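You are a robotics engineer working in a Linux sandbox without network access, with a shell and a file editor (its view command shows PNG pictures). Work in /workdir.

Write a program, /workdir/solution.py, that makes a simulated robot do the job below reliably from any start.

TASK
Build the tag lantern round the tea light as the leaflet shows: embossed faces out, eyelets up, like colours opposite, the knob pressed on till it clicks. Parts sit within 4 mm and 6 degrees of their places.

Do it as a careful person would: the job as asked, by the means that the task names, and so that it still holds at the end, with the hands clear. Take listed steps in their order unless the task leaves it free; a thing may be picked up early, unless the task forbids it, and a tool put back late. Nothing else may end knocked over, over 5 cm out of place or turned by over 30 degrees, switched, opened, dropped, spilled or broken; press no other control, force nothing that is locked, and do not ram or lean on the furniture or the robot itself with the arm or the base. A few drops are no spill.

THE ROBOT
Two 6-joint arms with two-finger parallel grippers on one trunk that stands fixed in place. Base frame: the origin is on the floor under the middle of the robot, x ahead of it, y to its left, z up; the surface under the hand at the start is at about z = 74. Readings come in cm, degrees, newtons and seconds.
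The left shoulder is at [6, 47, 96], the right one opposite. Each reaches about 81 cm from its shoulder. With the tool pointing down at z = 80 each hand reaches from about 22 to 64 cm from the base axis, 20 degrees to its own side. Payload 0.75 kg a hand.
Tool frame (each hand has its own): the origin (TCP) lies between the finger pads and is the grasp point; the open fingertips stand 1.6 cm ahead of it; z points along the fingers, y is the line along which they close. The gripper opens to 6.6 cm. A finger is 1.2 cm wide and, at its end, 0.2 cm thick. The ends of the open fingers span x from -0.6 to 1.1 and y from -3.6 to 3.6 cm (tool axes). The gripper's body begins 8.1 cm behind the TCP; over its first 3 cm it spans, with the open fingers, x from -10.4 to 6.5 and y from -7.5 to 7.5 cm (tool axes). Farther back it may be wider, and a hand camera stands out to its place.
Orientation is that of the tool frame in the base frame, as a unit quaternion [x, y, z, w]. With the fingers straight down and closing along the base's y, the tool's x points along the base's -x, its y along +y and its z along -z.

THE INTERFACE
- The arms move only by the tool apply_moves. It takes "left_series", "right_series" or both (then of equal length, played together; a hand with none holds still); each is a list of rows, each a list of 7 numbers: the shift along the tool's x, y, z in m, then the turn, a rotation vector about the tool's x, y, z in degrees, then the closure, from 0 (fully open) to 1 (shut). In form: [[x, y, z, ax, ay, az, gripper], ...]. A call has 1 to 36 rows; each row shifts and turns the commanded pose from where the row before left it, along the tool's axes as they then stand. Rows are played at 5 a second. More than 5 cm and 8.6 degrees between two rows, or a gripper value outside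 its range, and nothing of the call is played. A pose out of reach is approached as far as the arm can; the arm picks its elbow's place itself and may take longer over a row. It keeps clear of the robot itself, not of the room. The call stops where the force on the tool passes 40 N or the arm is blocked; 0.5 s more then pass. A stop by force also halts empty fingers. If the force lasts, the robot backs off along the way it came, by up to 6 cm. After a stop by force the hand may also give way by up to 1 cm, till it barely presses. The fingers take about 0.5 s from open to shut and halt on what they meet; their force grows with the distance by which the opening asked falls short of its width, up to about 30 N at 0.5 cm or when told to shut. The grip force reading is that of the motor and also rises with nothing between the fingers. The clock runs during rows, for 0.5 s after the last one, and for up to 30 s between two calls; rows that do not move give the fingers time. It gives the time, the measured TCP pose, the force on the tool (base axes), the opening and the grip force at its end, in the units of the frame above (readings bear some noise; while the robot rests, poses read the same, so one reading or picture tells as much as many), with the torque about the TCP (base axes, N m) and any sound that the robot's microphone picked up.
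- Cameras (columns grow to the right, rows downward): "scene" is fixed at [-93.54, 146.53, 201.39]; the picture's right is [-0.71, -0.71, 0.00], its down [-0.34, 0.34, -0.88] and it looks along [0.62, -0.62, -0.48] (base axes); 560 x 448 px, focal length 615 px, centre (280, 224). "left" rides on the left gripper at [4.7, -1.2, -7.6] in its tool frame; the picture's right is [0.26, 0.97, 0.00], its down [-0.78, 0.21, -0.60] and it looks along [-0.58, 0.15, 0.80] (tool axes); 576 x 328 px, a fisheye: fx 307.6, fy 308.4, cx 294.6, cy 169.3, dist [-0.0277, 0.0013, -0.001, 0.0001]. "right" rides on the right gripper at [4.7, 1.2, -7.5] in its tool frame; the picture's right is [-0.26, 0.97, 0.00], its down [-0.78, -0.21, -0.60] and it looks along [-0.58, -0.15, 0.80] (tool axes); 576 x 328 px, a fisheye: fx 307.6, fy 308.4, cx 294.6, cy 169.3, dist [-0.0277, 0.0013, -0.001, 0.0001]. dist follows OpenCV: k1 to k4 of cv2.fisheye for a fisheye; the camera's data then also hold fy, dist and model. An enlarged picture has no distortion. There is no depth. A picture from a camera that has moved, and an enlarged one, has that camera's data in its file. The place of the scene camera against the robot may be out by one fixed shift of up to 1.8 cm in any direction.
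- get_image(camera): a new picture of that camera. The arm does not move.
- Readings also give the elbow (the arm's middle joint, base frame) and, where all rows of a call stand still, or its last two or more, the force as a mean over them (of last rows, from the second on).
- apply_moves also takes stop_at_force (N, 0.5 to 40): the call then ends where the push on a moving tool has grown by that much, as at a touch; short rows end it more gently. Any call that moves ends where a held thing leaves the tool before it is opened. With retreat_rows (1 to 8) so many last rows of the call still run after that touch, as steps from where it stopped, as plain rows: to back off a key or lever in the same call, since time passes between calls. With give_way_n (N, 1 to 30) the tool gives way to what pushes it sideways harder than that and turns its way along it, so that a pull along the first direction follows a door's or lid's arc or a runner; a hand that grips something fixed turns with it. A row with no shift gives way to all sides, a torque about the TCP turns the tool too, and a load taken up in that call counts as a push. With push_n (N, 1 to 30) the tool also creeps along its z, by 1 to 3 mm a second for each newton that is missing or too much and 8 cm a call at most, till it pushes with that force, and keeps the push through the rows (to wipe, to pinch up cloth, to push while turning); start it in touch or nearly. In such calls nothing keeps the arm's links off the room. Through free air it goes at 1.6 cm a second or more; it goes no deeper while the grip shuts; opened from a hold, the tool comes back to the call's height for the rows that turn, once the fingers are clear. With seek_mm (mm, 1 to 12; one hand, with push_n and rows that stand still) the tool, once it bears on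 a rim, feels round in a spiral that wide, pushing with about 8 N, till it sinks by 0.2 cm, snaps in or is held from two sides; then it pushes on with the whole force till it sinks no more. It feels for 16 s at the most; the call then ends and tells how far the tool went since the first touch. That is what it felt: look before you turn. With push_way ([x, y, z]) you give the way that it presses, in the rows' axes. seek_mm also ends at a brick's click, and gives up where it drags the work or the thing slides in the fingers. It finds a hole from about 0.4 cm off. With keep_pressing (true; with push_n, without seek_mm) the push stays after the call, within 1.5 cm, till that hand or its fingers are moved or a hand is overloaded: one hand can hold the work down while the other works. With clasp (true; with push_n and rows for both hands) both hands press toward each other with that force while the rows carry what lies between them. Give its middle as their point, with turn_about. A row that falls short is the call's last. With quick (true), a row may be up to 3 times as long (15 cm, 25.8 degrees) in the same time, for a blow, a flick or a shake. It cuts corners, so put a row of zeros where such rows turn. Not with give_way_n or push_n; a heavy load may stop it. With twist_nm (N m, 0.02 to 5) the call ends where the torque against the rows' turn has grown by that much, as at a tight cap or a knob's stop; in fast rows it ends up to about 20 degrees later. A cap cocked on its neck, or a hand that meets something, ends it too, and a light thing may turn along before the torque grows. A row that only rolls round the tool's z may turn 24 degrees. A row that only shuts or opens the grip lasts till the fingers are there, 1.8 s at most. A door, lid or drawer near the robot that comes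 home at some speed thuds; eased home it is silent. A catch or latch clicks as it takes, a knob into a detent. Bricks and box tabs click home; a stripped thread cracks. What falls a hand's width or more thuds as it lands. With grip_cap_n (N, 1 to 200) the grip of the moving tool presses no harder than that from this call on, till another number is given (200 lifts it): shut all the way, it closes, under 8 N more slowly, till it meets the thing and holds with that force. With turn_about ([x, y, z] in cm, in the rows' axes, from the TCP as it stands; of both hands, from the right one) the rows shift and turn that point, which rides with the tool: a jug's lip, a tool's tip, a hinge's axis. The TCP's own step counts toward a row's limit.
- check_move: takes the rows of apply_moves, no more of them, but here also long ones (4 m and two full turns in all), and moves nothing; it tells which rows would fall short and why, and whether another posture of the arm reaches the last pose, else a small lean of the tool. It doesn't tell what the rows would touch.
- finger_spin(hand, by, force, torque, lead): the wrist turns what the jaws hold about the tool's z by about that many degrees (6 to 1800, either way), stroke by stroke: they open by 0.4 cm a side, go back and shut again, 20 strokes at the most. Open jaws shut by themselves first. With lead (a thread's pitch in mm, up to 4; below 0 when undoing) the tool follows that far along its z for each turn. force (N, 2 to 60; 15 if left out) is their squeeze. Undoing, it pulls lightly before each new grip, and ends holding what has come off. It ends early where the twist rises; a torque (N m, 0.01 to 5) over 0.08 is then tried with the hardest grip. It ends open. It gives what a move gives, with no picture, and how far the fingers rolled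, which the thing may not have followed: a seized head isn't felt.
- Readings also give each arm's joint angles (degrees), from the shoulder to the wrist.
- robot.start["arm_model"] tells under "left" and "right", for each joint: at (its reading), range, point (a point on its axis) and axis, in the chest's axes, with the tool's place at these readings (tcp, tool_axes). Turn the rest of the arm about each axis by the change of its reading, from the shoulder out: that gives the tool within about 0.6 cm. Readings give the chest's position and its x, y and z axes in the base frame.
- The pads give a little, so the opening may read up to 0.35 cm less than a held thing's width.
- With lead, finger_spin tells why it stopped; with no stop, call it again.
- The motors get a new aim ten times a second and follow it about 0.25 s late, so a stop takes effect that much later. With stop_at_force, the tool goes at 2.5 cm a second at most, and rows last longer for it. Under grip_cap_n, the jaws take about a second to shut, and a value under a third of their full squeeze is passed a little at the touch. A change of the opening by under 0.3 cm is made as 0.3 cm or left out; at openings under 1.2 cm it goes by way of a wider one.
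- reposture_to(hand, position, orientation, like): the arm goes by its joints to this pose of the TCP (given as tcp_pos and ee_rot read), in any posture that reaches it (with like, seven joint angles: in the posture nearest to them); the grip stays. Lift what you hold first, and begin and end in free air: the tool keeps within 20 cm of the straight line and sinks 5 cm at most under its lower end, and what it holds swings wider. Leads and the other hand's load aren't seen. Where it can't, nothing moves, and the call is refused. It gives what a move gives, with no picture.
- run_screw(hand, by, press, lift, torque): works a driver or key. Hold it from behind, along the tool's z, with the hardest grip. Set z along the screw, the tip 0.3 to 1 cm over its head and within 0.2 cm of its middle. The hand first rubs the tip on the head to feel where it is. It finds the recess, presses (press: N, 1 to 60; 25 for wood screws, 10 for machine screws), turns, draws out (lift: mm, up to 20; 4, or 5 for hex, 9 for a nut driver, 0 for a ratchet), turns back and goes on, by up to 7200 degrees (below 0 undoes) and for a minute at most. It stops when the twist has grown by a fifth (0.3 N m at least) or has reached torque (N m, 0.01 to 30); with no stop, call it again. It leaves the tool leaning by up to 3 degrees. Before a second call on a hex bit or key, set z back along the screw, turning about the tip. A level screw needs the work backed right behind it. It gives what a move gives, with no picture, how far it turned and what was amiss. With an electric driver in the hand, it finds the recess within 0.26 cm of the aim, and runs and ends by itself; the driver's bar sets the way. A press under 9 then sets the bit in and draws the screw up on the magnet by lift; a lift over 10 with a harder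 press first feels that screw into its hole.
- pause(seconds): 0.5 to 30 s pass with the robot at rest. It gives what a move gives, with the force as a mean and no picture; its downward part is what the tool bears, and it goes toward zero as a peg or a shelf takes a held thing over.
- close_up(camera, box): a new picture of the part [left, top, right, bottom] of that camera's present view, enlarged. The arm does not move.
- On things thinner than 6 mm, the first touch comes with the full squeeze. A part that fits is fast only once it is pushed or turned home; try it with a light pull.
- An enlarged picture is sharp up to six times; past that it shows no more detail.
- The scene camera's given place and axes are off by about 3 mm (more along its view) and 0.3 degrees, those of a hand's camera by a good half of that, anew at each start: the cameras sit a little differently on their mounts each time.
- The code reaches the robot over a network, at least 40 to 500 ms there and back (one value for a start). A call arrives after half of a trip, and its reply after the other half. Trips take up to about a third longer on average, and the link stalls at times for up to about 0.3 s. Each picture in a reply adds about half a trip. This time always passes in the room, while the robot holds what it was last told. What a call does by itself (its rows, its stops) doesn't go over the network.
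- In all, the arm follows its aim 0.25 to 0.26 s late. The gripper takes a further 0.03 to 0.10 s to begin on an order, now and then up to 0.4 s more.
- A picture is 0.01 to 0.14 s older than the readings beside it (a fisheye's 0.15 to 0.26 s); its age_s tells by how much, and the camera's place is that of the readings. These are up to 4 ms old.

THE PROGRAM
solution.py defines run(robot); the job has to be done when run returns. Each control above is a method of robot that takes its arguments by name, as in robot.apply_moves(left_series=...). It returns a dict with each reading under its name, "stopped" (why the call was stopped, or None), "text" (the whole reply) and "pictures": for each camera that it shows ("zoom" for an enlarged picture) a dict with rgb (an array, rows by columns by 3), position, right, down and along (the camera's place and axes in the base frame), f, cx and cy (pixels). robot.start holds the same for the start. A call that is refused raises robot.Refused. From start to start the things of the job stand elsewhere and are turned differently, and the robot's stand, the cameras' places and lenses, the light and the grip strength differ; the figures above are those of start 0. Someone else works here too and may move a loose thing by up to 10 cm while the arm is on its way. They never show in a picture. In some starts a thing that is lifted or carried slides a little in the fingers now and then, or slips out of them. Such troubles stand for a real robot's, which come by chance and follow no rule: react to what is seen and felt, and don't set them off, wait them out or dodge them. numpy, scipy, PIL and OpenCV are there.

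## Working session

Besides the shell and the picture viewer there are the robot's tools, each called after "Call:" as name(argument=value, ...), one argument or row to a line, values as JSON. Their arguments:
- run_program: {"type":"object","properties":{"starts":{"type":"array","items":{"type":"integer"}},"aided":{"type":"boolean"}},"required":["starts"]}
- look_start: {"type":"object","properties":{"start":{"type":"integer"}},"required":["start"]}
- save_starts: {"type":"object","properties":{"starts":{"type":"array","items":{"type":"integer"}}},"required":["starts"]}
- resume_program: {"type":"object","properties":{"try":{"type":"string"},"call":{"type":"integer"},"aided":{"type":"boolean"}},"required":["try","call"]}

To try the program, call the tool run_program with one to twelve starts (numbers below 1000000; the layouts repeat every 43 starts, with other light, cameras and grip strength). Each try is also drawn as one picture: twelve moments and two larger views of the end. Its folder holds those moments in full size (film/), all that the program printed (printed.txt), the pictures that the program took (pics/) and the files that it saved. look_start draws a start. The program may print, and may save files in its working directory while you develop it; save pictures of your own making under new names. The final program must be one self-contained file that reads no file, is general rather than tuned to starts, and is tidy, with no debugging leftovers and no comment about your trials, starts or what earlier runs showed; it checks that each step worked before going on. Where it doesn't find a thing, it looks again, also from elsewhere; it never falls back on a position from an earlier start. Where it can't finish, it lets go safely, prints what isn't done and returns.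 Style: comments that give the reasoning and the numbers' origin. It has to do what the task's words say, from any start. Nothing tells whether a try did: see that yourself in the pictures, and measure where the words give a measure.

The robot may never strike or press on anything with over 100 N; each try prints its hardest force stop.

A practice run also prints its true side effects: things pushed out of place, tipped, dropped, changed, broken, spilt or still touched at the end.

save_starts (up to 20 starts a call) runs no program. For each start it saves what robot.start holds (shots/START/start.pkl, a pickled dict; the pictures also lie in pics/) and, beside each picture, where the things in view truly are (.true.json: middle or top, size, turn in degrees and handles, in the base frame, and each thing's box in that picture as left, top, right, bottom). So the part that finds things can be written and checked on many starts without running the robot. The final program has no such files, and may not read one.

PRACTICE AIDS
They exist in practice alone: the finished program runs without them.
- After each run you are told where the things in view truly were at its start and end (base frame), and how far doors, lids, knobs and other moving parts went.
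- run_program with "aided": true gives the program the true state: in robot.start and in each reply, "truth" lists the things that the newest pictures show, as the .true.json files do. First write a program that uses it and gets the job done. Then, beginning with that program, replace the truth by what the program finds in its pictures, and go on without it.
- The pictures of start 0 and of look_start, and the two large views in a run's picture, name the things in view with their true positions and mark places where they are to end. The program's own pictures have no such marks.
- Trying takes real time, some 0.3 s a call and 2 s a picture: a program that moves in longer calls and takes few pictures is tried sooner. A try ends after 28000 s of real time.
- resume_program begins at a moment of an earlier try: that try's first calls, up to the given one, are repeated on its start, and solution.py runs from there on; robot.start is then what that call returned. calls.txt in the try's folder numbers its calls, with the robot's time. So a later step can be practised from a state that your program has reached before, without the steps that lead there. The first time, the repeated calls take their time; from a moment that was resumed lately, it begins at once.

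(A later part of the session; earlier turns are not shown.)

```bash
cd /workdir; cat src/p00_head.py src/p10_geometry.py src/p15_colours.py src/p20_shapes.py
```

```text
"""Builds the tag lantern round the tea light, in the leaflet's order: foot, tea light, four posts,
two pink tags, two teal tags, frame, roof, knob.

The fits are tight (0.6 mm for a tag) and the arms are soft, with readings that are some millimetres
and degrees off. So nothing rests on a reading alone: edge models of the parts are laid on enlarged
pictures, one hand carries a part while the other watches it, and only the last millimetres are gone
blind. The left hand sets tea light, posts and frame; the right hand sets tags, roof and knob.

Sizes of parts, boards and hands are measured from pictures, unless the robot's data give them.
"""
import collections
import contextlib
import functools
import itertools

import cv2
import numpy as np
from scipy.optimize import least_squares
from scipy.spatial import ConvexHull
from scipy.spatial.transform import Rotation

# ======================================================================================
# Geometry. Lengths are in cm and angles in degrees; a pose is a 4 x 4 matrix.
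# ======================================================================================

UP = np.array([0.0, 0.0, 1.0])
DOWN = np.diag([-1.0, 1.0, -1.0])  # the tool's axes with the fingers straight down
RAD = np.pi / 180


def turn(vector):
    """The rotation matrix of a rotation vector."""
    return cv2.Rodrigues(np.asarray(vector, float) * RAD)[0]


def turn_of(R):
    return Rotation.from_matrix(R[:3, :3]).as_rotvec() / RAD


def pose(at=(0, 0, 0), R=None):
    T = np.eye(4)
    T[:3, 3] = at
    if R is not None:
        T[:3, :3] = R
    return T


def rigid(at, axes):
    """A pose from axes that rounding has left not quite square."""
    return pose(at, Rotation.from_matrix(np.transpose(axes)).as_matrix())


def upright(at, yaw=0.0):
    return pose(at, turn([0, 0, yaw]))


def inverse(T):
    return pose(-T[:3, :3].T @ T[:3, 3], T[:3, :3].T)


def apply(T, points):
    return np.asarray(points, float) @ T[:3, :3].T + T[:3, 3]


def shifted(T, by):
    """T moved along the base's axes."""
    return pose(T[:3, 3] + by, T[:3, :3])


def twist(six):
    return pose(six[:3], turn(six[3:]))


def difference(A, B):
    """Shift and turn that lead from pose B to pose A, in the base's axes."""
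    return np.r_[A[:3, 3] - B[:3, 3], turn_of(A[:3, :3] @ B[:3, :3].T)]


def between(A, B, part):
    """The pose that lies that part of the way from A to B."""
    way = part * difference(B, A)
    return pose(A[:3, 3] + way[:3], turn(way[3:]) @ A[:3, :3])


def unit(v):
    return v / np.maximum(np.linalg.norm(v, axis=-1, keepdims=True), 1e-12)


def yaw_of(T):
    return np.arctan2(T[1, 0], T[0, 0]) / RAD


def tilt_of(T):
    return np.arccos(np.clip(T[2, 2], -1, 1)) / RAD


def bearing(v):
    return np.arctan2(v[1], v[0]) / RAD


def heading(angle):
    return np.array([np.cos(angle * RAD), np.sin(angle * RAD), 0.0])


def wrap(angle, period=360.0):
    return (angle + period / 2) % period - period / 2


def tool(at, toward=0.0, lean=0.0, roll=0.0):
    """A tool pose: the fingers point down, leaning `toward` a compass direction."""
    return pose(at, turn([0, 0, toward]) @ turn([0, -lean, 0]) @ DOWN @ turn([0, 0, roll]))


def box_corners(x, y, z):
    return np.array(list(itertools.product(x, y, z)), float)


def square_stack(*levels):
    """Corners of squares about the z axis, given as (half width, z)."""
    return np.vstack([box_corners((-h, h), (-h, h), (z,)) for h, z in levels])


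def round_stack(*levels, sides=32):
    """Points on circles about the z axis, given as (radius, z)."""
    a = np.arange(sides) * 2 * np.pi / sides
    return np.vstack([np.c_[r * np.cos(a), r * np.sin(a), np.full(sides, z)] for r, z in levels])


def hull_planes(points):
    """The planes (normal, offset) of a convex hull; inside is where all are negative."""
    planes = ConvexHull(points).equations
    return planes[np.unique(np.round(planes, 4) + 0.0, axis=0, return_index=True)[1]]


# ======================================================================================
# Colours. Each test takes pixels (R, G, B) and tells from 0 to 1 how well they fit.
# ======================================================================================

def ramp(value, none, full):
    return np.clip((value - none) / (full - none), 0, 1)


def white_balance(rgb, gain):
    """The gains that bring the lit table top to the colour for which these tests are made;
    in a picture with little of it, the gains so far."""
    pixels = rgb.reshape(-1, 3)[::7] + 1.0
    wood = pixels[(np.abs(pixels[:, 1:] / pixels[:, :1] - [0.78, 0.5]) < [0.13, 0.17]).all(1) & (pixels[:, 0] > 60)]
    if len(wood) < 0.15 * len(pixels):
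        return gain
    low, high = np.percentile(wood[:, 0], [50, 90])
    return np.array([187, 146, 96]) / np.median(wood[(wood[:, 0] >= low) & (wood[:, 0] <= high)], axis=0)


def is_black(rgb):
    return ramp(rgb.max(-1), 95, 60)


def is_walnut(rgb):
    return ramp(rgb[..., 0], 170, 140) * ramp(rgb[..., 0] - rgb[..., 2], -4, 4)


def is_pink(rgb):
    red = rgb[..., 0] + 8
    return ramp(rgb[..., 1] / red, 0.66, 0.54) * ramp((rgb[..., 2] - rgb[..., 1]) / red, -0.10, -0.02)


def is_teal(rgb):
    return ramp((rgb[..., 1] - rgb[..., 0]) / (rgb[..., 1] + 12), 0.04, 0.2)


def is_copper(rgb):
    red = rgb[..., 0] + 4
    return np.maximum(ramp(rgb[..., 1] / red, 0.64, 0.54) * ramp((rgb[..., 1] - rgb[..., 2]) / red, 0.02, 0.08),
                      0.7 * ramp(red, 215, 245))


def is_white(rgb):
    """In the shade, white takes on the table's brown."""
    return (0.35 + 0.65 * ramp(rgb[..., 2] / (rgb[..., 0] + 4), 0.55, 0.68)) * ramp(rgb[..., 1], 50, 80)


def is_card(rgb):
    red = rgb[..., 0] + 4
    return (ramp(rgb[..., 1] / red, 0.55, 0.65) * ramp(rgb[..., 1] / red, 0.98, 0.9)
            * ramp(rgb[..., 2] / red, 0.82, 0.72) * ramp(red, 45, 75))


# The tests above only tell an edge's inside from its outside. These must pick a part out of the whole table.

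def is_dark_wood(rgb):
    red = rgb[..., 0] + 2
    return ramp(red, 160, 135) * ramp(red, 30, 45) * ramp(np.abs(rgb[..., 1] / red - 0.77), 0.19, 0.12)


def is_red_copper(rgb):
    red = rgb[..., 0] + 2
    return ramp(rgb[..., 1] / red, 0.64, 0.56) * ramp((rgb[..., 1] - rgb[..., 2]) / red, 0.06, 0.12)


def is_cream(rgb):
    red = rgb[..., 0] + 2
    blue = rgb[..., 2] / red
    return np.maximum(ramp(blue, 0.68, 0.76) * ramp(blue, 0.96, 0.9) * ramp(red, 120, 160), ramp(rgb[..., 2], 210, 235))


def is_jet(rgb):
    return ramp(rgb.max(-1), 80, 52)


# ======================================================================================
# Shapes: what the parts and the hand look like, as edges to be found in pictures and
# convex solids that hide what lies behind them.
# ======================================================================================

class Shape:
    """Edge samples (point, direction, the normals of both faces) and convex solids."""

    def __init__(self, *colours):
        self.colours = colours  # tests for what lies inside an edge; most parts have just one
        self.samples = np.zeros((0, 16))
        self.solids = []
        self.corners = np.zeros((0, 3))
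        self.dots = np.zeros((0, 3))  # along the solids' edges, for measuring gaps

    def edge(self, a, b, n1, n2, smooth=False, inner=False, colour=0, sided=False, step=0.2, margin=0.08):
        """A smooth edge shows only as an outline; behind an inner one lies the part itself;
        a sided one is the rim of its first face, and shows only with that."""
        a, b = np.array(a, float), np.array(b, float)
        length = np.linalg.norm(b - a)
        margin = min(margin, length / 3)
        count = max(1, int(round((length - 2 * margin) / step)))
        at = margin + (np.arange(count) + 0.5) * (length - 2 * margin) / count
        rest = np.r_[(b - a) / length, unit(np.array(n1, float)), unit(np.array(n2, float)), smooth, inner, colour, sided]
        rows = np.c_[a + at[:, None] * rest[:3], np.tile(rest, (count, 1))]
        self.samples = np.vstack([self.samples, rows])

    def loop(self, corners, face, hole=False, **options):
        """The rim of a flat face, or of a hole in it; corners run anticlockwise about `face`."""
        for a, b in zip(corners, np.roll(corners, -1, axis=0)):
            self.edge(a, b, face, np.cross(b - a, face) * (-1 if hole else 1), **options)

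    def solid(self, points, edges=True, **options):
        hull, dots = ConvexHull(points), [self.dots]
        for i, neighbours in enumerate(hull.neighbors):
            for j in neighbours[neighbours > i]:
                n1, n2 = hull.equations[i, :3], hull.equations[j, :3]
                if n1 @ n2 < 0.9999:
                    a, b = points[np.intersect1d(hull.simplices[i], hull.simplices[j])]
                    dots.append(np.linspace(a, b, min(int(np.linalg.norm(b - a) / 0.7), 24) + 2))
                    if edges:
                        self.edge(a, b, n1, n2, **{"smooth": n1 @ n2 > 0.75, **options})
        dots = np.vstack(dots)
        self.dots = dots[np.unique(np.round(dots / 0.25), axis=0, return_index=True)[1]]
        self.solids.append(hull_planes(points))
        self.corners = np.vstack([self.corners, points])
        self.low, self.high = self.corners.min(0), self.corners.max(0)
        return self

    def distance(self, points, far=6.0):
        """How near the nearest of the points comes (never overstated; below 0 inside)."""
        points = points[((points > self.low - far) & (points < self.high + far)).all(1)]
        if not len(points):
            return far
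        return min(far, *((points @ planes[:, :3].T + planes[:, 3]).max(1).min() for planes in self.solids))

    def hides(self, eye, points):
        """Which of the points the solids hide from the eye (both in the shape's frame)."""
        hidden = np.zeros(len(points), bool)
        if not len(points) or (np.maximum(eye, points.max(0)) < self.low).any() or (
                np.minimum(eye, points.min(0)) > self.high).any():
            return hidden
        way = eye - points
        far = np.linalg.norm(way, axis=1)
        way = way / far[:, None]
        for planes in self.solids:
            height = points @ planes[:, :3].T + planes[:, 3] + 0.015  # an edge must not hide itself
            rate = way @ planes[:, :3].T
            cross = -height / np.where(np.abs(rate) < 1e-9, 1e-9, rate)
            enter = np.where(rate < 0, cross, 0).max(1).clip(0)
            leave = np.where(rate >= 0, cross, np.inf).min(1)
            hidden |= enter < np.minimum(leave, far)
        return hidden


def gap_between(shape, T, other, U):
    """The gap between two shapes: where convex solids meet, an edge of one enters the other."""
    across = inverse(U) @ T
    corners = apply(across, shape.corners)
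    apart = np.maximum(corners.min(0) - other.high, other.low - corners.max(0)).max()
    if apart > 3:
        return apart
    near = other.distance(apply(across, shape.dots))
    return min(near, shape.distance(apply(inverse(across), other.dots)))


def square(half, z, centre=(0, 0)):
    return np.array([[centre[0] + half * x, centre[1] + half * y, z]
                     for x, y in ((1, -1), (1, 1), (-1, 1), (-1, -1))])


def circle(radius, z, centre=(0, 0), sides=24):
    return round_stack((radius, z), sides=sides) + [centre[0], centre[1], 0]


TABLE_Z = 74.0
BOARD_Z = TABLE_Z + 0.8
FOOT_HEIGHT = 2.2
PITCH = 3.15  # sockets, posts and the frame's holes lie this far from both centre lines
CORNERS = [np.array([x * PITCH, y * PITCH, 0.0]) for x, y in ((1, 1), (-1, 1), (-1, -1), (1, -1))]
SOCKET_DEPTH = 1.6
RECESS_DEPTH = 0.5
POST_LENGTH = 12.6
PIN_LENGTH = 0.8
TAG_WIDTH, TAG_HEIGHT = 5.4, 10.8
FRAME_HEIGHT = 1.0
SPIGOT_DEPTH = 1.0
CUPOLA_TOP = 3.6
FINGER_END = (-0.16, 0.8), (0, 0.28), 1.6  # its span along the tool's x, outward from the pad, and its z


def make_foot():
    """Origin: the middle of the top face."""
    shape = Shape(is_walnut)
    shape.solid(square_stack((5, -FOOT_HEIGHT), (5, 0)), edges=False)
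    shape.loop(square(5, 0), UP, margin=0.5, step=0.3)
    shape.loop(square(5, -FOOT_HEIGHT)[::-1], -UP, margin=0.5, step=0.6)
    for corner in CORNERS:
        shape.loop(square(0.825, 0, corner), UP, hole=True, inner=True, margin=0.12)
    shape.loop(circle(2.0, 0, sides=40), UP, hole=True, inner=True, step=0.4)
    return shape


def make_post():
    """Origin: the middle of the lower end. A groove 0.32 wide runs down each face."""
    shape = Shape(is_black)
    top = POST_LENGTH
    shape.solid(square_stack((0.8, 0), (0.8, top)), edges=False)
    shape.solid(round_stack((0.35, top), (0.35, top + 0.5), (0.15, top + PIN_LENGTH), sides=8), edges=False)
    for k in range(4):
        x, y, _ = turn([0, 0, 90 * k]).T
        shape.edge(0.8 * (x + y), 0.8 * (x + y) + (top - 0.15) * UP, x, y, step=0.3)
        for side in (y, -y):
            lip, mouth = 0.8 * x + 0.16 * side, 0.8 * x + 0.24 * side + top * UP
            shape.edge(lip, lip + (top - 0.3) * UP, x, -side, inner=True, step=0.7)
            shape.edge(lip, 0.8 * (x + side), x, -UP, step=0.08, margin=0.05)
            shape.edge(mouth, 0.8 * (x + side) + top * UP, x, UP, step=0.1, margin=0.04)
            shape.edge(mouth, mouth - 0.35 * x, -side, UP, inner=True, step=0.1, margin=0.04)
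    return shape


def make_tag(colour):
    """Origin: the middle of the lower edge; the embossed, coloured face looks along +x."""
    shape = Shape(colour, is_card)
    y, z = TAG_WIDTH / 2, TAG_HEIGHT
    face = np.array([[0.1, y, 0], [0.1, y, z - 0.73], [0.1, y - 0.73, z],
                     [0.1, 0.73 - y, z], [0.1, -y, z - 0.73], [0.1, -y, 0]])
    shape.solid(np.vstack([face, face * [-1, 1, 1]]), edges=False)
    x = np.array([1.0, 0, 0])
    for a, b in zip(face, np.roll(face, -1, axis=0)):
        # The coloured face counts wherever it shows; the bare back and rim only where they make the outline.
        rim = unit(np.cross(b - a, x))
        shape.edge(a, b, x, rim, sided=True, step=0.25)
        shape.edge(a, b, rim, x, smooth=True, colour=1, sided=True, step=0.25)
        shape.edge(a - 0.2 * x, b - 0.2 * x, rim, -x, smooth=True, colour=1, step=0.25)
    return shape


def make_tea_light():
    """Origin: the middle of the underside."""
    shape = Shape(is_white).solid(round_stack((1.9, 0), (1.9, 1.65), sides=40))
    return shape.solid(round_stack((0.3, 1.65), (0.42, 2.3), (0.05, 3.6), sides=8), edges=False)


def make_frame():
    """Origin: the middle of the underside."""
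    shape = Shape(is_walnut)
    for k in range(4):
        shape.solid(box_corners((2.2, 4.5), (-4.5, 4.5), (0, FRAME_HEIGHT)) @ turn([0, 0, 90 * k]), edges=False)
    for z, way in ((FRAME_HEIGHT, 1), (0, -1)):
        shape.loop(square(4.5, z)[::way], way * UP, step=0.3)
        shape.loop(square(2.2, z)[::way], way * UP, hole=True, inner=True, step=0.3)
    for corner in CORNERS:
        shape.loop(circle(0.4, FRAME_HEIGHT, corner, sides=12), UP, hole=True, inner=True)
    return shape


def make_roof():
    """Origin: the middle of the eaves' underside; below it the spigot, above the cupola and its pin."""
    shape = Shape(is_copper)
    shape.solid(square_stack((4.3, 0), (4.3, 0.2), (1.47, 1.97)), step=0.3)
    shape.solid(square_stack((1.49, 1.96), (1.49, CUPOLA_TOP - 0.2), (1.3, CUPOLA_TOP)), inner=True, step=0.15)
    shape.solid(round_stack((0.3, 0), (0.3, 0.6), (0.17, PIN_LENGTH), sides=12) + CUPOLA_TOP * UP, inner=True)
    return shape.solid(square_stack((2.1, -SPIGOT_DEPTH), (2.1, 0)), edges=False)


def make_knob():
    """Origin: the middle; the hole is in the flange, at the lower end."""
    shape = Shape(is_black).solid(round_stack((0.8, -1.1), (0.8, -0.9), (0.66, -0.7), sides=20), step=0.15)
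    shape.loop(circle(0.3, -1.1, sides=12)[::-1], -UP, hole=True, inner=True)
    ball = (0.66, -0.7), (1.0, -0.2), (1.0, 0.6), (0.65, 1.0), (0.02, 1.1)
    return shape.solid(round_stack(*ball, sides=20), smooth=True, step=0.15)


def finger_section(x, y, z, opening, side):
    return box_corners(x, (side * (opening / 2 + y[0]), side * (opening / 2 + y[1])), (z,))


def make_fingertips(opening):
    """The fingers' last 3 cm in the tool frame, whose outline the hand's own camera sees."""
    shape = Shape(is_black)
    for side in (1, -1):
        sections = FINGER_END, ((-1.24, 1.42), (0.29, 1.5), -1.4)
        shape.solid(np.vstack([finger_section(*section, opening, side) for section in sections]), smooth=True, step=0.08)
    shape.samples = shape.samples[shape.samples[:, 2] > -1.3]
    return shape


@functools.lru_cache(None)
def make_hand(opening, margin=0.0):
    """The hand in its tool frame: two wedge fingers, the rail, the motor and two cameras."""
    shape = Shape()
    m = margin
    sections = FINGER_END, ((-2.8, 2.8), (0.35, 2.2), -4.0), ((-2.8, 2.8), (0.45, 2.7), -5.5), ((-2.1, 2.1), (0.45, 2.7), -8.1)
    for side in (1, -1):
        shape.solid(np.vstack([finger_section(np.add(x, (-m, m)), np.add(y, (-m, m)), z + m * (z > 0), opening, side)
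                               for x, y, z in sections]), edges=False)
    for x, y, z in (((-2.2, 2.2), (-7.5, 7.5), (-10.8, -8.1)), ((-3.6, 3.6), (-4.5, 4.5), (-11.0, -10.2)),
                    ((-4.2, 2.2), (-3.0, 3.0), (-20.0, -10.2)), ((-13.5, -4.0), (-2.4, 2.4), (-15.0, -9.4)),
                    ((2.2, 6.5), (-2.4, 2.4), (-10.6, -8.1))):
        shape.solid(box_corners(*[(low - m, high + m) for low, high in (x, y, z)]), edges=False)
    return shape


def make_blocks(*boxes):
    """An obstacle made of boxes, each given by its ranges in x, y and z."""
    shape = Shape()
    for box in boxes:
        shape.solid(box_corners(*box), edges=False)
    return shape


# The boards' origins are the middles of their top faces, x pointing away from the robot.
SLAB = (-13, 13), (-13, 13), (TABLE_Z - BOARD_Z, 0)
POST_PLACES = [(8.5, y) for y in (-9, -3, 3, 9)]
TAG_PLACES = [(x, y) for x in (4, 10) for y in (-5.5, 5.5)]
POST_BOARD = make_blocks(SLAB, ((6.7, 10.3), (-10.9, 10.9), (0, 1.4)),
                         *[((-8.5, -0.5), (y - 0.5, y + 0.5), (0, 0.8)) for y in (2.3, 9.9)])
TAG_BOARD = make_blocks(SLAB, ((-9.5, -3.4), (1.4, 7.5), (0, 1.0)),
                        *[((x - 1, x + 1), (y - 3.2, y + 3.2), (0, 2.2)) for x, y in TAG_PLACES])
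FOREARM = make_blocks(((-3.2, 3.2), (-3.2, 3.2), (-3, 33)))
FOOT, POST, TEA_LIGHT, FRAME, ROOF = make_foot(), make_post(), make_tea_light(), make_frame(), make_roof()
PINK_TAG, TEAL_TAG, KNOB = make_tag(is_pink), make_tag(is_teal), make_knob()
```

```bash
cd /workdir; cat src/p30_vision.py src/p40_arm.py
```

```text
# ======================================================================================
# Vision: poses are found by laying the shapes' edges on the edges in the pictures.
# ======================================================================================

class Body:
    """A frame with an uncertain pose against its parent (the base if there is none).

    `doubt` is the spread of that pose along and about its own axes."""

    def __init__(self, T, shape=None, parent=None, doubt=(0,) * 6, name=""):
        self.T, self.shape, self.parent, self.name = T, shape, parent, name
        self.doubt = np.array(doubt, float)

    @property
    def world(self):
        return self.T if self.parent is None else self.parent.world @ self.T

    @property
    def at(self):
        return self.world[:3, 3]

    @property
    def middle(self):
        return apply(self.world, (self.shape.low + self.shape.high) / 2)

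    def attach(self, parent):
        """Changes the parent and leaves the body where it is."""
        self.T, self.parent = self.world if parent is None else inverse(parent.world) @ self.world, parent

    def rides_on(self, other):
        return self is other or (self.parent is not None and self.parent.rides_on(other))


def put(bodies, poses):
    for body, T in zip(bodies, poses):
        body.T = T


class View:
    """A picture, the camera that took it, and the bodies that may stand in its way."""

    def __init__(self, picture, camera, blockers=(), gain=1.0):
        self.lens = {key: value for key, value in picture.items() if key != "rgb"}
        self.rgb = picture["rgb"].astype(np.float32) * np.float32(gain)
        self.soft = cv2.GaussianBlur(self.rgb, (0, 0), 0.9)
        self.camera, self.blockers = camera, list(blockers)
        self.size = np.array(self.rgb.shape[1::-1])

    def project(self, points):
        return project(self.lens, apply(inverse(self.camera.world), points))

    def rays(self, pixels):
        """Unit directions, in the base's axes, of what shows at these pixels."""
        lens = self.lens
        flat = (np.asarray(pixels, float) - [lens["cx"], lens["cy"]]) / [lens["f"], lens.get("fy", lens["f"])]
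        depth = np.ones(flat.shape[:-1])
        if "dist" in lens:
            bent = np.maximum(np.linalg.norm(flat, axis=-1), 1e-9)
            angle = bent
            for _ in range(4):
                angle = bent / fisheye_factor(lens, angle)
            depth = bent / np.tan(angle)
        return unit(np.concatenate([flat, depth[..., None]], -1)) @ self.camera.world[:3, :3].T

    def on_plane(self, pixels, z):
        rays, eye = self.rays(pixels), self.camera.at
        return eye + rays * ((z - eye[2]) / np.minimum(rays[..., 2:], -1e-6))

    def sees(self, points, bodies=(), border=3):
        eye = self.camera.world
        pixels = self.project(points)
        seen = ((pixels > border) & (pixels < self.size - border)).all(1) & ((points - eye[:3, 3]) @ eye[:3, 2] > 1)
        blockers = [(body.shape, body.world) for body in dict.fromkeys([*bodies, *self.blockers])]
        seen[seen] = in_sight(eye[:3, 3], points[seen], blockers)
        return seen

    def colours(self, pixels):
        grid = (np.asarray(pixels) - 0.5).astype(np.float32)
        flat = grid.reshape(len(grid), -1, 2)
        taken = cv2.remap(self.soft, flat[..., 0], flat[..., 1], cv2.INTER_LINEAR, borderMode=cv2.BORDER_REPLICATE)
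        return taken.reshape(grid.shape[:-1] + (3,))


def in_sight(eye, points, blockers):
    """Which of the points the eye sees past the blockers, given as (shape, pose)."""
    seen = np.ones(len(points), bool)
    for shape, T in blockers:
        back = inverse(T)
        seen[seen] = ~shape.hides(apply(back, eye), apply(back, points[seen]))
    return seen


def fisheye_factor(lens, angle):
    return 1 + sum(k * angle ** (2 * i + 2) for i, k in enumerate(lens["dist"]))


def project(lens, points):
    """Pixels of points that are given in the camera's axes."""
    if "dist" in lens:
        radius = np.maximum(np.linalg.norm(points[..., :2], axis=-1), 1e-9)
        angle = np.arctan2(radius, points[..., 2])
        scale = angle * fisheye_factor(lens, np.minimum(angle, 1.6)) / radius
    else:
        scale = 1 / np.maximum(points[..., 2], 1e-3)
    return points[..., :2] * scale[..., None] * [lens["f"], lens.get("fy", lens["f"])] + [lens["cx"], lens["cy"]]


class Edges:
    """The edge samples of one body that one view shows, and how they move with the free poses."""

    def __init__(self, view, body, others, free, most=260):
        T, eye = body.world, view.camera.at
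        rows = body.shape.samples
        sight = unit(apply(inverse(T), eye) - rows[:, :3])
        facing = np.c_[(sight * rows[:, 6:9]).sum(1), (sight * rows[:, 9:12]).sum(1)]
        smooth, inner, _, sided = rows[:, 12:].T > 0
        outline = facing.min(1) < 0
        keep = np.where(sided, facing[:, 0], facing.max(1)) > 0
        keep &= (outline | ~smooth) & (np.abs((sight * rows[:, 3:6]).sum(1)) < 0.995)
        keep[keep] = view.sees(apply(T, rows[keep, :3]), others)
        index = np.flatnonzero(keep)
        if len(index) > most:
            index = index[np.linspace(0, len(index) - 1, most).astype(int)]
        rows = rows[index]
        self.view, self.body, self.count = view, body, len(index)
        self.outer = ((outline | sided) & ~inner)[index]
        self.colour = rows[:, 14].astype(int)
        self.mirrors = (sided & (facing[:, 0] < 0.35))[index]  # a glossy face, seen at a grazing angle
        self.points = points = apply(T, rows[:, :3])
        self.pixels = view.project(points)
        slope = np.stack([view.project(points + 0.01 * axis) - self.pixels for axis in np.eye(3)], -1) / 0.01
        self.tangent = unit(np.einsum("nij,nj->ni", slope, rows[:, 3:6] @ T[:3, :3].T))
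        normal = self.tangent[:, ::-1] * [1, -1]
        pull = np.einsum("ni,nij->nj", normal, slope)
        away = (rows[:, 6:9] * ~sided[index, None] + rows[:, 9:12]) @ T[:3, :3].T
        outward = np.where((pull * away).sum(1) < 0, -1, 1)[:, None]
        self.normal, pull = normal * outward, pull * outward
        self.swell = np.linalg.norm(pull, axis=1) * self.outer  # pixels for each cm that the outline grows
        columns = []
        for node in free:
            W = node.world
            sign = int(body.rides_on(node)) - int(view.camera.rides_on(node))
            columns += [sign * pull @ W[:3, :3], sign * RAD * np.cross(points - W[:3, 3], pull) @ W[:3, :3]]
        self.jacobian = np.hstack(columns) if columns else np.zeros((self.count, 0))

    def scan(self, reach):
        """Edge strength (0 to 1) and colour gradient at each pixel step across the samples."""
        steps = np.arange(-reach - 3, reach + 4)
        across = self.pixels[:, None] + steps[None, :, None] * self.normal[:, None]
        # Averaging along the edge calms the camera's grain and the parts' textures.
        rgb = sum(self.view.colours(across + k * self.tangent[:, None]) for k in (-4, -2, 0, 2, 4)) / 5
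        gradient = np.linalg.norm(rgb[:, 4:-2] - rgb[:, 2:-4], axis=-1)
        # A step counts in proportion to the brightness there, so dark parts get their due.
        contrast = gradient / (rgb[:, 3:-3].mean(-1) + 25)
        strength = contrast ** 2 / (contrast ** 2 + 0.11 ** 2)
        own = np.choose(self.colour[:, None], [test(rgb) for test in self.body.shape.colours])
        own = np.maximum(own, 0.8 * self.mirrors[:, None])
        inside, outside = own[:, :-6], own[:, 6:]
        fits = np.where(self.outer[:, None], inside * (1 - 0.35 * outside), 0.3 + 0.7 * np.maximum(inside, outside))
        return strength * fits, gradient


class Fit:
    """Moves the free bodies, within their doubt, until the targets' edges lie on the pictures'."""

    def __init__(self, views, targets, free):
        self.views, self.targets, self.free = views, targets, free
        self.start = [node.T for node in free]
        self.spread = np.maximum(np.concatenate([node.doubt for node in free]), 1e-4)
        self.random = np.random.default_rng(0)

    def edges(self):
        found = [Edges(view, body, self.targets, self.free) for view in self.views for body in self.targets]
        return [edges for edges in found if edges.count]

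    def offset(self):
        """How far the free bodies have gone from their starts, in units of their doubt."""
        gone = [inverse(start) @ node.T for start, node in zip(self.start, self.free)]
        return np.concatenate([np.r_[T[:3, 3], turn_of(T)] for T in gone]) / self.spread

    def move(self, step):
        for node, six in zip(self.free, (step * self.spread).reshape(-1, 6)):
            node.T = node.T @ twist(six)

    def search(self, scale=1.0):
        """A random search that narrows round by round; edges are blurred to match its width."""
        groups = self.edges()
        if not groups:
            return self
        J = np.vstack([edges.jacobian for edges in groups]) * self.spread
        reach = int(np.clip(2.8 * scale * np.percentile(np.linalg.norm(J, axis=1), 85), 6, 110))
        strength = np.vstack([edges.scan(reach)[0] for edges in groups]).astype(np.float32)
        rows, gone = np.arange(len(J))[None] * strength.shape[1], self.offset()
        # The few samples that alone tell of some direction count more than the many that say the same.
        weight = np.sqrt((J @ np.linalg.inv(J.T @ J + 4 * np.eye(len(gone))) * J).sum(1) + 1e-9)
        weight = (weight / weight.sum()).astype(np.float32)
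        tries = self.random.normal(size=(1500, len(gone))) * scale * 1.2
        tries[0] = 0
        blur = reach / 9
        while True:
            table = cv2.dilate(strength, np.ones((1, 2 * int(blur / 2) + 1), np.uint8))
            table = cv2.GaussianBlur(table, (2 * int(2 * blur) + 1, 1), blur * 0.7)
            table -= 0.6 * cv2.blur(table, (2 * int(4 * blur) + 1, 1))  # busy texture is no edge
            table[:, [0, -1]] = 0
            moved = tries.astype(np.float32) @ J.T.astype(np.float32)
            taken = table.ravel()[rows + np.clip(moved + (reach + 0.5), 0, 2 * reach).astype(np.int32)]
            worth = taken @ weight - 0.0015 * ((tries + gone) ** 2).sum(1)
            best = tries[np.argsort(-worth)[:40]]
            if blur < 1.3:
                break
            # New tries scatter round the best ones by about the blur, in every direction that shows.
            scatter = np.linalg.inv(J.T @ J / len(J) / (0.6 * blur) ** 2 + np.eye(len(gone)) / (0.5 * scale) ** 2)
            noise = self.random.normal(size=(760, len(gone))) @ np.linalg.cholesky(scatter).T
            tries = np.vstack([best, best[(self.random.random(760) ** 2 * 40).astype(int)] + noise])
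            blur *= 0.68
        self.move(best[0])
        return self

    def polish(self, reaches=(6, 4, 3)):
        """Robust least squares on the nearest strong edge of each sample."""
        self.sigma = self.spread.copy()
        for reach in reaches:
            groups = self.edges()
            if not groups:
                break
            J = np.vstack([edges.jacobian for edges in groups]) * self.spread
            # Blur makes a part look some 0.2 mm larger or smaller; on a small one that would pass for distance.
            J = np.c_[J, np.vstack([0.02 * np.outer(edges.swell, [edges.body is body for body in self.targets])
                                    for edges in groups])]
            miss, weight = (np.concatenate(part) for part in zip(*(nearest_edge(edges, reach) for edges in groups)))
            step, gone = np.zeros(J.shape[1]), np.r_[self.offset(), np.zeros(len(self.targets))]
            for _ in range(5):
                # Neighbouring samples err alike, so each counts as if it were good to 2 pixels only.
                w = weight / (1 + ((miss - J @ step) / (0.25 * reach)) ** 2) / 2.0 ** 2
                information = J.T @ (J * w[:, None]) + np.eye(len(step))
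                step = np.linalg.solve(information, J.T @ (w * miss) - gone)
            self.move(step[:len(self.spread)])
            self.sigma = np.sqrt(np.diag(np.linalg.inv(information)))[:len(self.spread)] * self.spread
        return self

    def run(self):
        return self.search(1.0).search(0.3).polish()

    def support(self, body=None):
        """The share of the samples in sight that lie on an edge, and how many are in sight."""
        groups = [edges for edges in self.edges() if body in (None, edges.body)]
        if not groups:
            return 0.0, 0
        miss, weight = (np.concatenate(part) for part in zip(*(nearest_edge(edges, 3) for edges in groups)))
        return float(np.mean(ramp(weight, 0.1, 0.4) * (np.abs(miss) < 1.6))), len(miss)


def nearest_edge(edges, reach):
    """For each sample: how many pixels outward the best edge lies, and how strong it is."""
    strength, gradient = edges.scan(reach + 1)
    before, here, after = gradient[:, :-2], gradient[:, 1:-1], gradient[:, 2:]
    steps = np.arange(-reach, reach + 1)
    worth = strength[:, 1:-1] * ((here >= before) & (here > after)) * np.exp(-0.5 * (steps / reach) ** 2)
    row, best = np.arange(len(worth)), worth.argmax(1)
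    a, b, c = before[row, best], here[row, best], after[row, best]
    return steps[best] + np.clip(0.5 * (a - c) / np.minimum(a - 2 * b + c, -1e-6), -0.5, 0.5), worth[row, best]


# ======================================================================================
# The arms.
# ======================================================================================

class Kinematics:
    """The six real joints of robot.start["arm_model"] (its third one is a dummy)."""

    JOINTS = [0, 1, 3, 4, 5, 6]

    def __init__(self, model, chest):
        self.home = np.array(model["at"])[self.JOINTS]
        self.limits = np.array(model["range"])[self.JOINTS]
        self.points = apply(chest, np.array(model["point"])[self.JOINTS])
        self.axes = unit(np.array(model["axis"])[self.JOINTS]) @ chest[:3, :3].T
        self.tool = chest @ rigid(model["tcp"], model["tool_axes"])

    def chain(self, joints):
        """The tool's pose, and a point on each joint's axis with that axis."""
        R, shift = np.eye(3), np.zeros(3)
        points, axes = np.empty((6, 3)), np.empty((6, 3))
        for i, angle in enumerate(joints - self.home):
            points[i], axes[i] = R @ self.points[i] + shift, R @ self.axes[i]
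            R = R @ turn(self.axes[i] * angle)
            shift = points[i] - R @ self.points[i]
        return pose(shift, R) @ self.tool, points, axes

    def forward(self, joints):
        return self.chain(joints)[0]

    def posture(self, T):
        """Rough joint angles for a pose, elbow up and wrist bent down; None if out of reach.

        By the arm model both links are 30.3 cm long, the upper one is set off by 11.3
        degrees, and the TCP lies 20 cm beyond the wrist."""
        wrist = T[:3, 3] - 20 * T[:3, 2] - self.points[1]
        far = np.linalg.norm(wrist)
        if far > 60.5:
            return None
        bend, slope = np.arccos(far / 60.6) / RAD, np.arccos(wrist[2] / far) / RAD
        R = turn([0, -slope - bend, 0]) @ turn([0, 0, -bearing(wrist)]) @ T[:3, :3]
        mirror = np.sign(self.axes[0, 2])  # the left arm counts its rolling joints the other way
        return np.array([mirror * bearing(wrist), slope - bend - 11.3, 2 * bend + 11.3,
                         mirror * bearing(R[:, 2]), tilt_of(R), mirror * bearing([-R[2, 0], R[2, 1]])])

    def solve(self, T, joints):
        """Joint angles for a pose, by damped Newton steps from `joints`; None if out of reach."""
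        for _ in range(30):
            now, points, axes = self.chain(joints)
            miss = np.r_[T[:3, 3] - now[:3, 3], cv2.Rodrigues(T[:3, :3] @ now[:3, :3].T)[0].ravel() / RAD]
            if np.abs(miss).max() < 2e-3:
                return joints
            J = np.vstack([RAD * np.cross(axes, now[:3, 3] - points).T, axes.T])
            step = J.T @ np.linalg.solve(J @ J.T + 1e-5 * np.eye(6), miss)
            joints = joints + step * min(1.0, 25 / np.abs(step).max())
        return None


def is_easy(joints):
    """Inside the joints' ranges, clear of a straight elbow or wrist, where the arm stalls or swings
    round, and with the elbow at most 8 cm farther out than the shoulder: a wall stands beside the table."""
    outward = -30 * np.sin(joints[0] * RAD) * np.sin(joints[1] * RAD)
    return outward < 8 and ((joints > [-170, -100, 24, -125, 14, -168]) & (joints < [170, 67, 165, 125, 122, 168])).all()


# How far a hand may truly be from its readings: at first, and once the offsets are known.
RAW_DOUBT = (1.2, 1.2, 0.8, 3.5, 3.5, 3.0)
HAND_DOUBT = (0.25, 0.25, 0.25, 0.5, 0.5, 0.7)
SOFTNESS = np.array([1, 1, 1, 3, 3, 3])  # of the joints, against each other: the wrist has the smaller motors


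class Link:
    """The robot, its latest readings, and whether it has heard something click home."""

    def __init__(self, robot):
        self.robot, self.readings, self.clicked = robot, robot.start, False

    def call(self, control, **arguments):
        try:
            reply = getattr(self.robot, control)(**arguments)
        except self.robot.Refused as refusal:
            raise Trouble(f"{control} was refused: {refusal}") from refusal
        if "time_s" in reply:
            self.readings = reply
        self.clicked |= any(line.startswith("heard") and ("snap" in line or "click" in line)
                            for line in reply["text"].splitlines())
        return reply


class Arm:
    """One arm, with what has been learnt about its errors.

    Three poses are kept apart: the commanded one, the one that the motors read (which
    trails the command by the joints' friction) and the true one (the readings plus fixed
    joint offsets, plus what the latest picture showed beyond them)."""

    def __init__(self, link, side):
        start = link.robot.start
        self.link, self.side = link, side
        chest = rigid(start["chest position"], start["chest axes"])
        self.kinematics = Kinematics(start["arm_model"][side], chest)
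        self.shoulder = self.kinematics.points[1]
        self.command = self.read_pose()
        self.closure = 0.0
        self.offsets = np.zeros(6)
        self.seen_error = np.eye(4)
        self.doubt = RAW_DOUBT
        # Per joint, command minus reading = sag + direction * friction; both are learnt.
        self.lag = np.c_[np.zeros(6), [0.35, 0.65, 0.2, 0.2, 0.1, 0.2]]
        self.lag_doubt = np.array([np.diag([0.2, 0.12]) ** 2] * 6)
        picture = start["pictures"][side]
        self.lens = {key: value for key, value in picture.items() if key != "rgb"}
        self.gain = white_balance(picture["rgb"], np.ones(3))
        self.mount = inverse(self.command) @ rigid(picture["position"], [picture[axis] for axis in ("right", "down", "along")])
        # What is held rides on the pads; it can slide on them and pivot about the closing line.
        self.pads = Body(np.eye(4), doubt=(0.2, 0.12, 0.2, 0.8, 2.0, 1.0))
        self.held = None
        self.refresh()

    def refresh(self):
        """New bodies for the hand and its camera; earlier pictures keep theirs."""
        self.hand = Body(self.pose(), make_hand(round(self.reading("opening"), 1)), doubt=self.doubt, name=self.side)
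        self.camera = Body(self.mount, parent=self.hand)
        self.pads.parent = self.hand

    def hold(self, part, grip):
        """The fingers have shut on a part; `grip` is the tool's pose in the part's frame."""
        self.pads.T = np.eye(4)
        part.T, part.parent, self.held = inverse(grip), self.pads, part

    def release(self):
        """What was held is held no longer; returns it."""
        part, self.held = self.held, None
        if part:
            part.attach(None)
        return part

    def carrying(self, T):
        """The tool's pose that brings the held part to pose T."""
        return T @ inverse(self.pads.T @ self.held.T)

    def reading(self, name):
        return self.link.readings[f"{self.side}_{name}"]

    def read_pose(self):
        return pose(self.reading("tcp_pos"), Rotation.from_quat(self.reading("ee_rot")).as_matrix())

    def joints(self):
        """The motors' angles; the pose reading gives them more finely than their own readings."""
        rough = np.array(self.reading("joint angles"))[Kinematics.JOINTS]
        fine = self.kinematics.solve(self.read_pose(), rough)
        return rough if fine is None or np.abs(fine - rough).max() > 3 else fine

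    def pose(self, joints=None):
        return self.seen_error @ self.kinematics.forward((self.joints() if joints is None else joints) + self.offsets)

    def posture(self, T):
        """Rough motor angles for a true pose, or None where the arm would move badly."""
        joints = self.kinematics.posture(T)
        return joints - self.offsets if joints is not None and is_easy(joints - self.offsets) else None

    def bodies(self, joints=None, opening=None):
        """The hand, the forearm and what is held, as (shape, pose), here or at other joint angles."""
        T, points, axes = self.kinematics.chain((self.joints() if joints is None else joints) + self.offsets)
        T = self.seen_error @ T
        forearm = pose(points[2], np.c_[np.cross(axes[2], axes[3]), axes[2], axes[3]])
        hand = self.hand.shape if opening is None else make_hand(opening)
        return [(hand, T), (FOREARM, forearm)] + ([(self.held.shape, T @ self.pads.T @ self.held.T)] if self.held else [])

    def correct(self, T):
        """A picture has shown that the tool is truly at T."""
        error = T @ inverse(self.pose()) @ self.seen_error
        self.seen_error = rigid(error[:3, 3], error[:3, :3].T)  # else rounding would treble each time

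    def solve(self, T, near=None):
        near = self.joints() if near is None else near
        joints = self.kinematics.solve(inverse(self.seen_error) @ T, near + self.offsets)
        return None if joints is None else joints - self.offsets

    def reach(self, T, near=None):
        joints = self.solve(T, near)
        if joints is None:
            raise Trouble(f"the {self.side} arm can't reach {np.round(T[:3, 3])}")
        return joints

    def rows_through(self, path):
        """Rows that lead the command through these joint angles, one row for each."""
        rows = []
        for joints in path:
            T = self.kinematics.forward(joints)
            step = inverse(self.command) @ T
            parts = int(max(np.linalg.norm(step[:3, 3]) / 4.9, np.linalg.norm(turn_of(step)) / 8.5)) + 1
            spin = turn_of(step) / parts
            for k in range(parts):
                rows.append([*(turn(-k * spin) @ step[:3, 3] / parts / 100), *spin, self.closure])
            self.command = T
        return rows

    def play(self, rows, **options):
        for first in range(0, len(rows), 36):
            series = [[float(value) for value in row] for row in rows[first:first + 36]]
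            reply = self.link.call("apply_moves", **{f"{self.side}_series": series}, **options)
            if reply["stopped"]:
                self.lose_command()
                break
        self.refresh()
        if self.held and "left the tool" in (reply["stopped"] or ""):
            raise Slipped(self.release())
        return reply

    def lose_command(self):
        """After a stop or a felt move the command lies somewhere near the reading."""
        self.command = self.read_pose()
        self.lag[:, 0] = 0
        self.lag_doubt[:, 0, 0] += 0.5 ** 2

    def follow(self, path, free=True, **options):
        """Moves through joint angles, each joint's command leading by its friction.

        `free` says that nothing is touched, so the lag at the end tells of the joints alone."""
        first = self.joints()
        before, way, aims = first, np.zeros(6), []
        for joints in path:
            # Under 0.06 degrees (0.5 mm) a joint is better left resting in its dead band.
            step = joints - before
            way = np.where(np.abs(step) > 0.06, np.sign(step), way)
            before = np.where(np.abs(step) > 0.06, joints, before)
            aims.append(joints + self.lag[:, 0] + 0.9 * way * self.lag[:, 1])
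        reply = self.play(self.rows_through(aims + aims[-1:]), **options)
        if free:
            miss = difference(self.pose(), self.pose(path[-1]))
            if reply["stopped"] or np.linalg.norm(miss[:3]) > 2.5 or np.linalg.norm(miss[3:]) > 6:
                self.lose_command()
                raise Trouble(f"the {self.side} arm was held up on its way ({reply['stopped']})")
            self.learn_lag(aims[-1], way, first)
        return reply

    def learn_lag(self, aim, way, first):
        """One Kalman step for each joint that has moved the way it was led."""
        now = self.joints()
        travelled = np.abs(now - first).sum()
        for i, noise in enumerate((0.06, 0.08, 0.08, 0.4, 0.2, 0.4)):
            P = self.lag_doubt[i] + np.diag([1e-3, 1e-4]) * (0.2 + travelled / 5)
            if way[i]:
                h = np.array([1.0, way[i]])
                gain = P @ h / (h @ P @ h + noise ** 2)
                self.lag[i] += gain * (aim[i] - now[i] - h @ self.lag[i])
                self.lag[i, 1] = np.clip(self.lag[i, 1], 0, 1.2)
                P = P - np.outer(gain, h @ P)
            self.lag_doubt[i] = P

    def line(self, *poses, step=2.0, **options):
        """Moves the true tool along straight lines, `step` cm (or thrice as many degrees) a row."""
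        path, joints, here = [], self.joints(), self.pose()
        for T in poses:
            way = difference(T, here)
            count = int(max(np.linalg.norm(way[:3]) / step, np.linalg.norm(way[3:]) / (3 * step))) + 1
            for part in np.arange(1, count + 1) / count:
                joints = self.reach(between(here, T, part), joints)
                path.append(joints)
            here = T
        return self.follow(path, **options)

    def settle(self, T, within=0.04, tries=8, point=(0, 0, 0)):
        """Repeats a short move until that point of the tool is `within` so many cm of its aim."""
        for _ in range(tries):
            if np.abs(apply(self.pose(), point) - apply(T, point)).max() < within:
                break
            self.line(T)

    def dipped(self, joints, point, z):
        """These joint angles with the shoulder alone turned until a point of the tool is at height z."""
        for _ in range(3):
            T, points, axes = self.kinematics.chain(joints + self.offsets)
            at = apply(self.seen_error @ T, point)
            joints = joints + np.eye(6)[1] * (z - at[2]) / (RAD * np.cross(axes[1], at - points[1])[2])
        return joints

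    def bear_down(self, joints, depth):
        """Commands the tool `depth` cm below where it is held up at these joint angles. Each joint is
        wound up in proportion to its lever, so the push is straight down though the arm is springy."""
        T, points, axes = self.kinematics.chain(joints + self.offsets)
        levers = RAD * np.cross(axes, T[:3, 3] - points)[:, 2]
        wind = -levers * SOFTNESS
        aim = joints + self.lag[:, 0] + wind * depth / -(wind @ levers)
        return self.play(self.rows_through([aim, aim]))

    def grip(self, opening, **options):
        """Opens or shuts the fingers to that many cm, and tells what they then read."""
        self.closure = float(np.clip(1 - opening / 6.55, 0, 1))
        self.play([[0] * 6 + [self.closure]] * 2, **options)
        return self.reading("opening")


class Trouble(Exception):
    """A step can't be done."""


class Lost(Trouble):
    """A part isn't where it was thought to be."""

    def __init__(self, part, why="isn't where it should be"):
        super().__init__(f"the {part.name} {why}")
        self.part = part


class Slipped(Lost):
    def __init__(self, part):
        super().__init__(part, "has slipped out of the fingers")
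```

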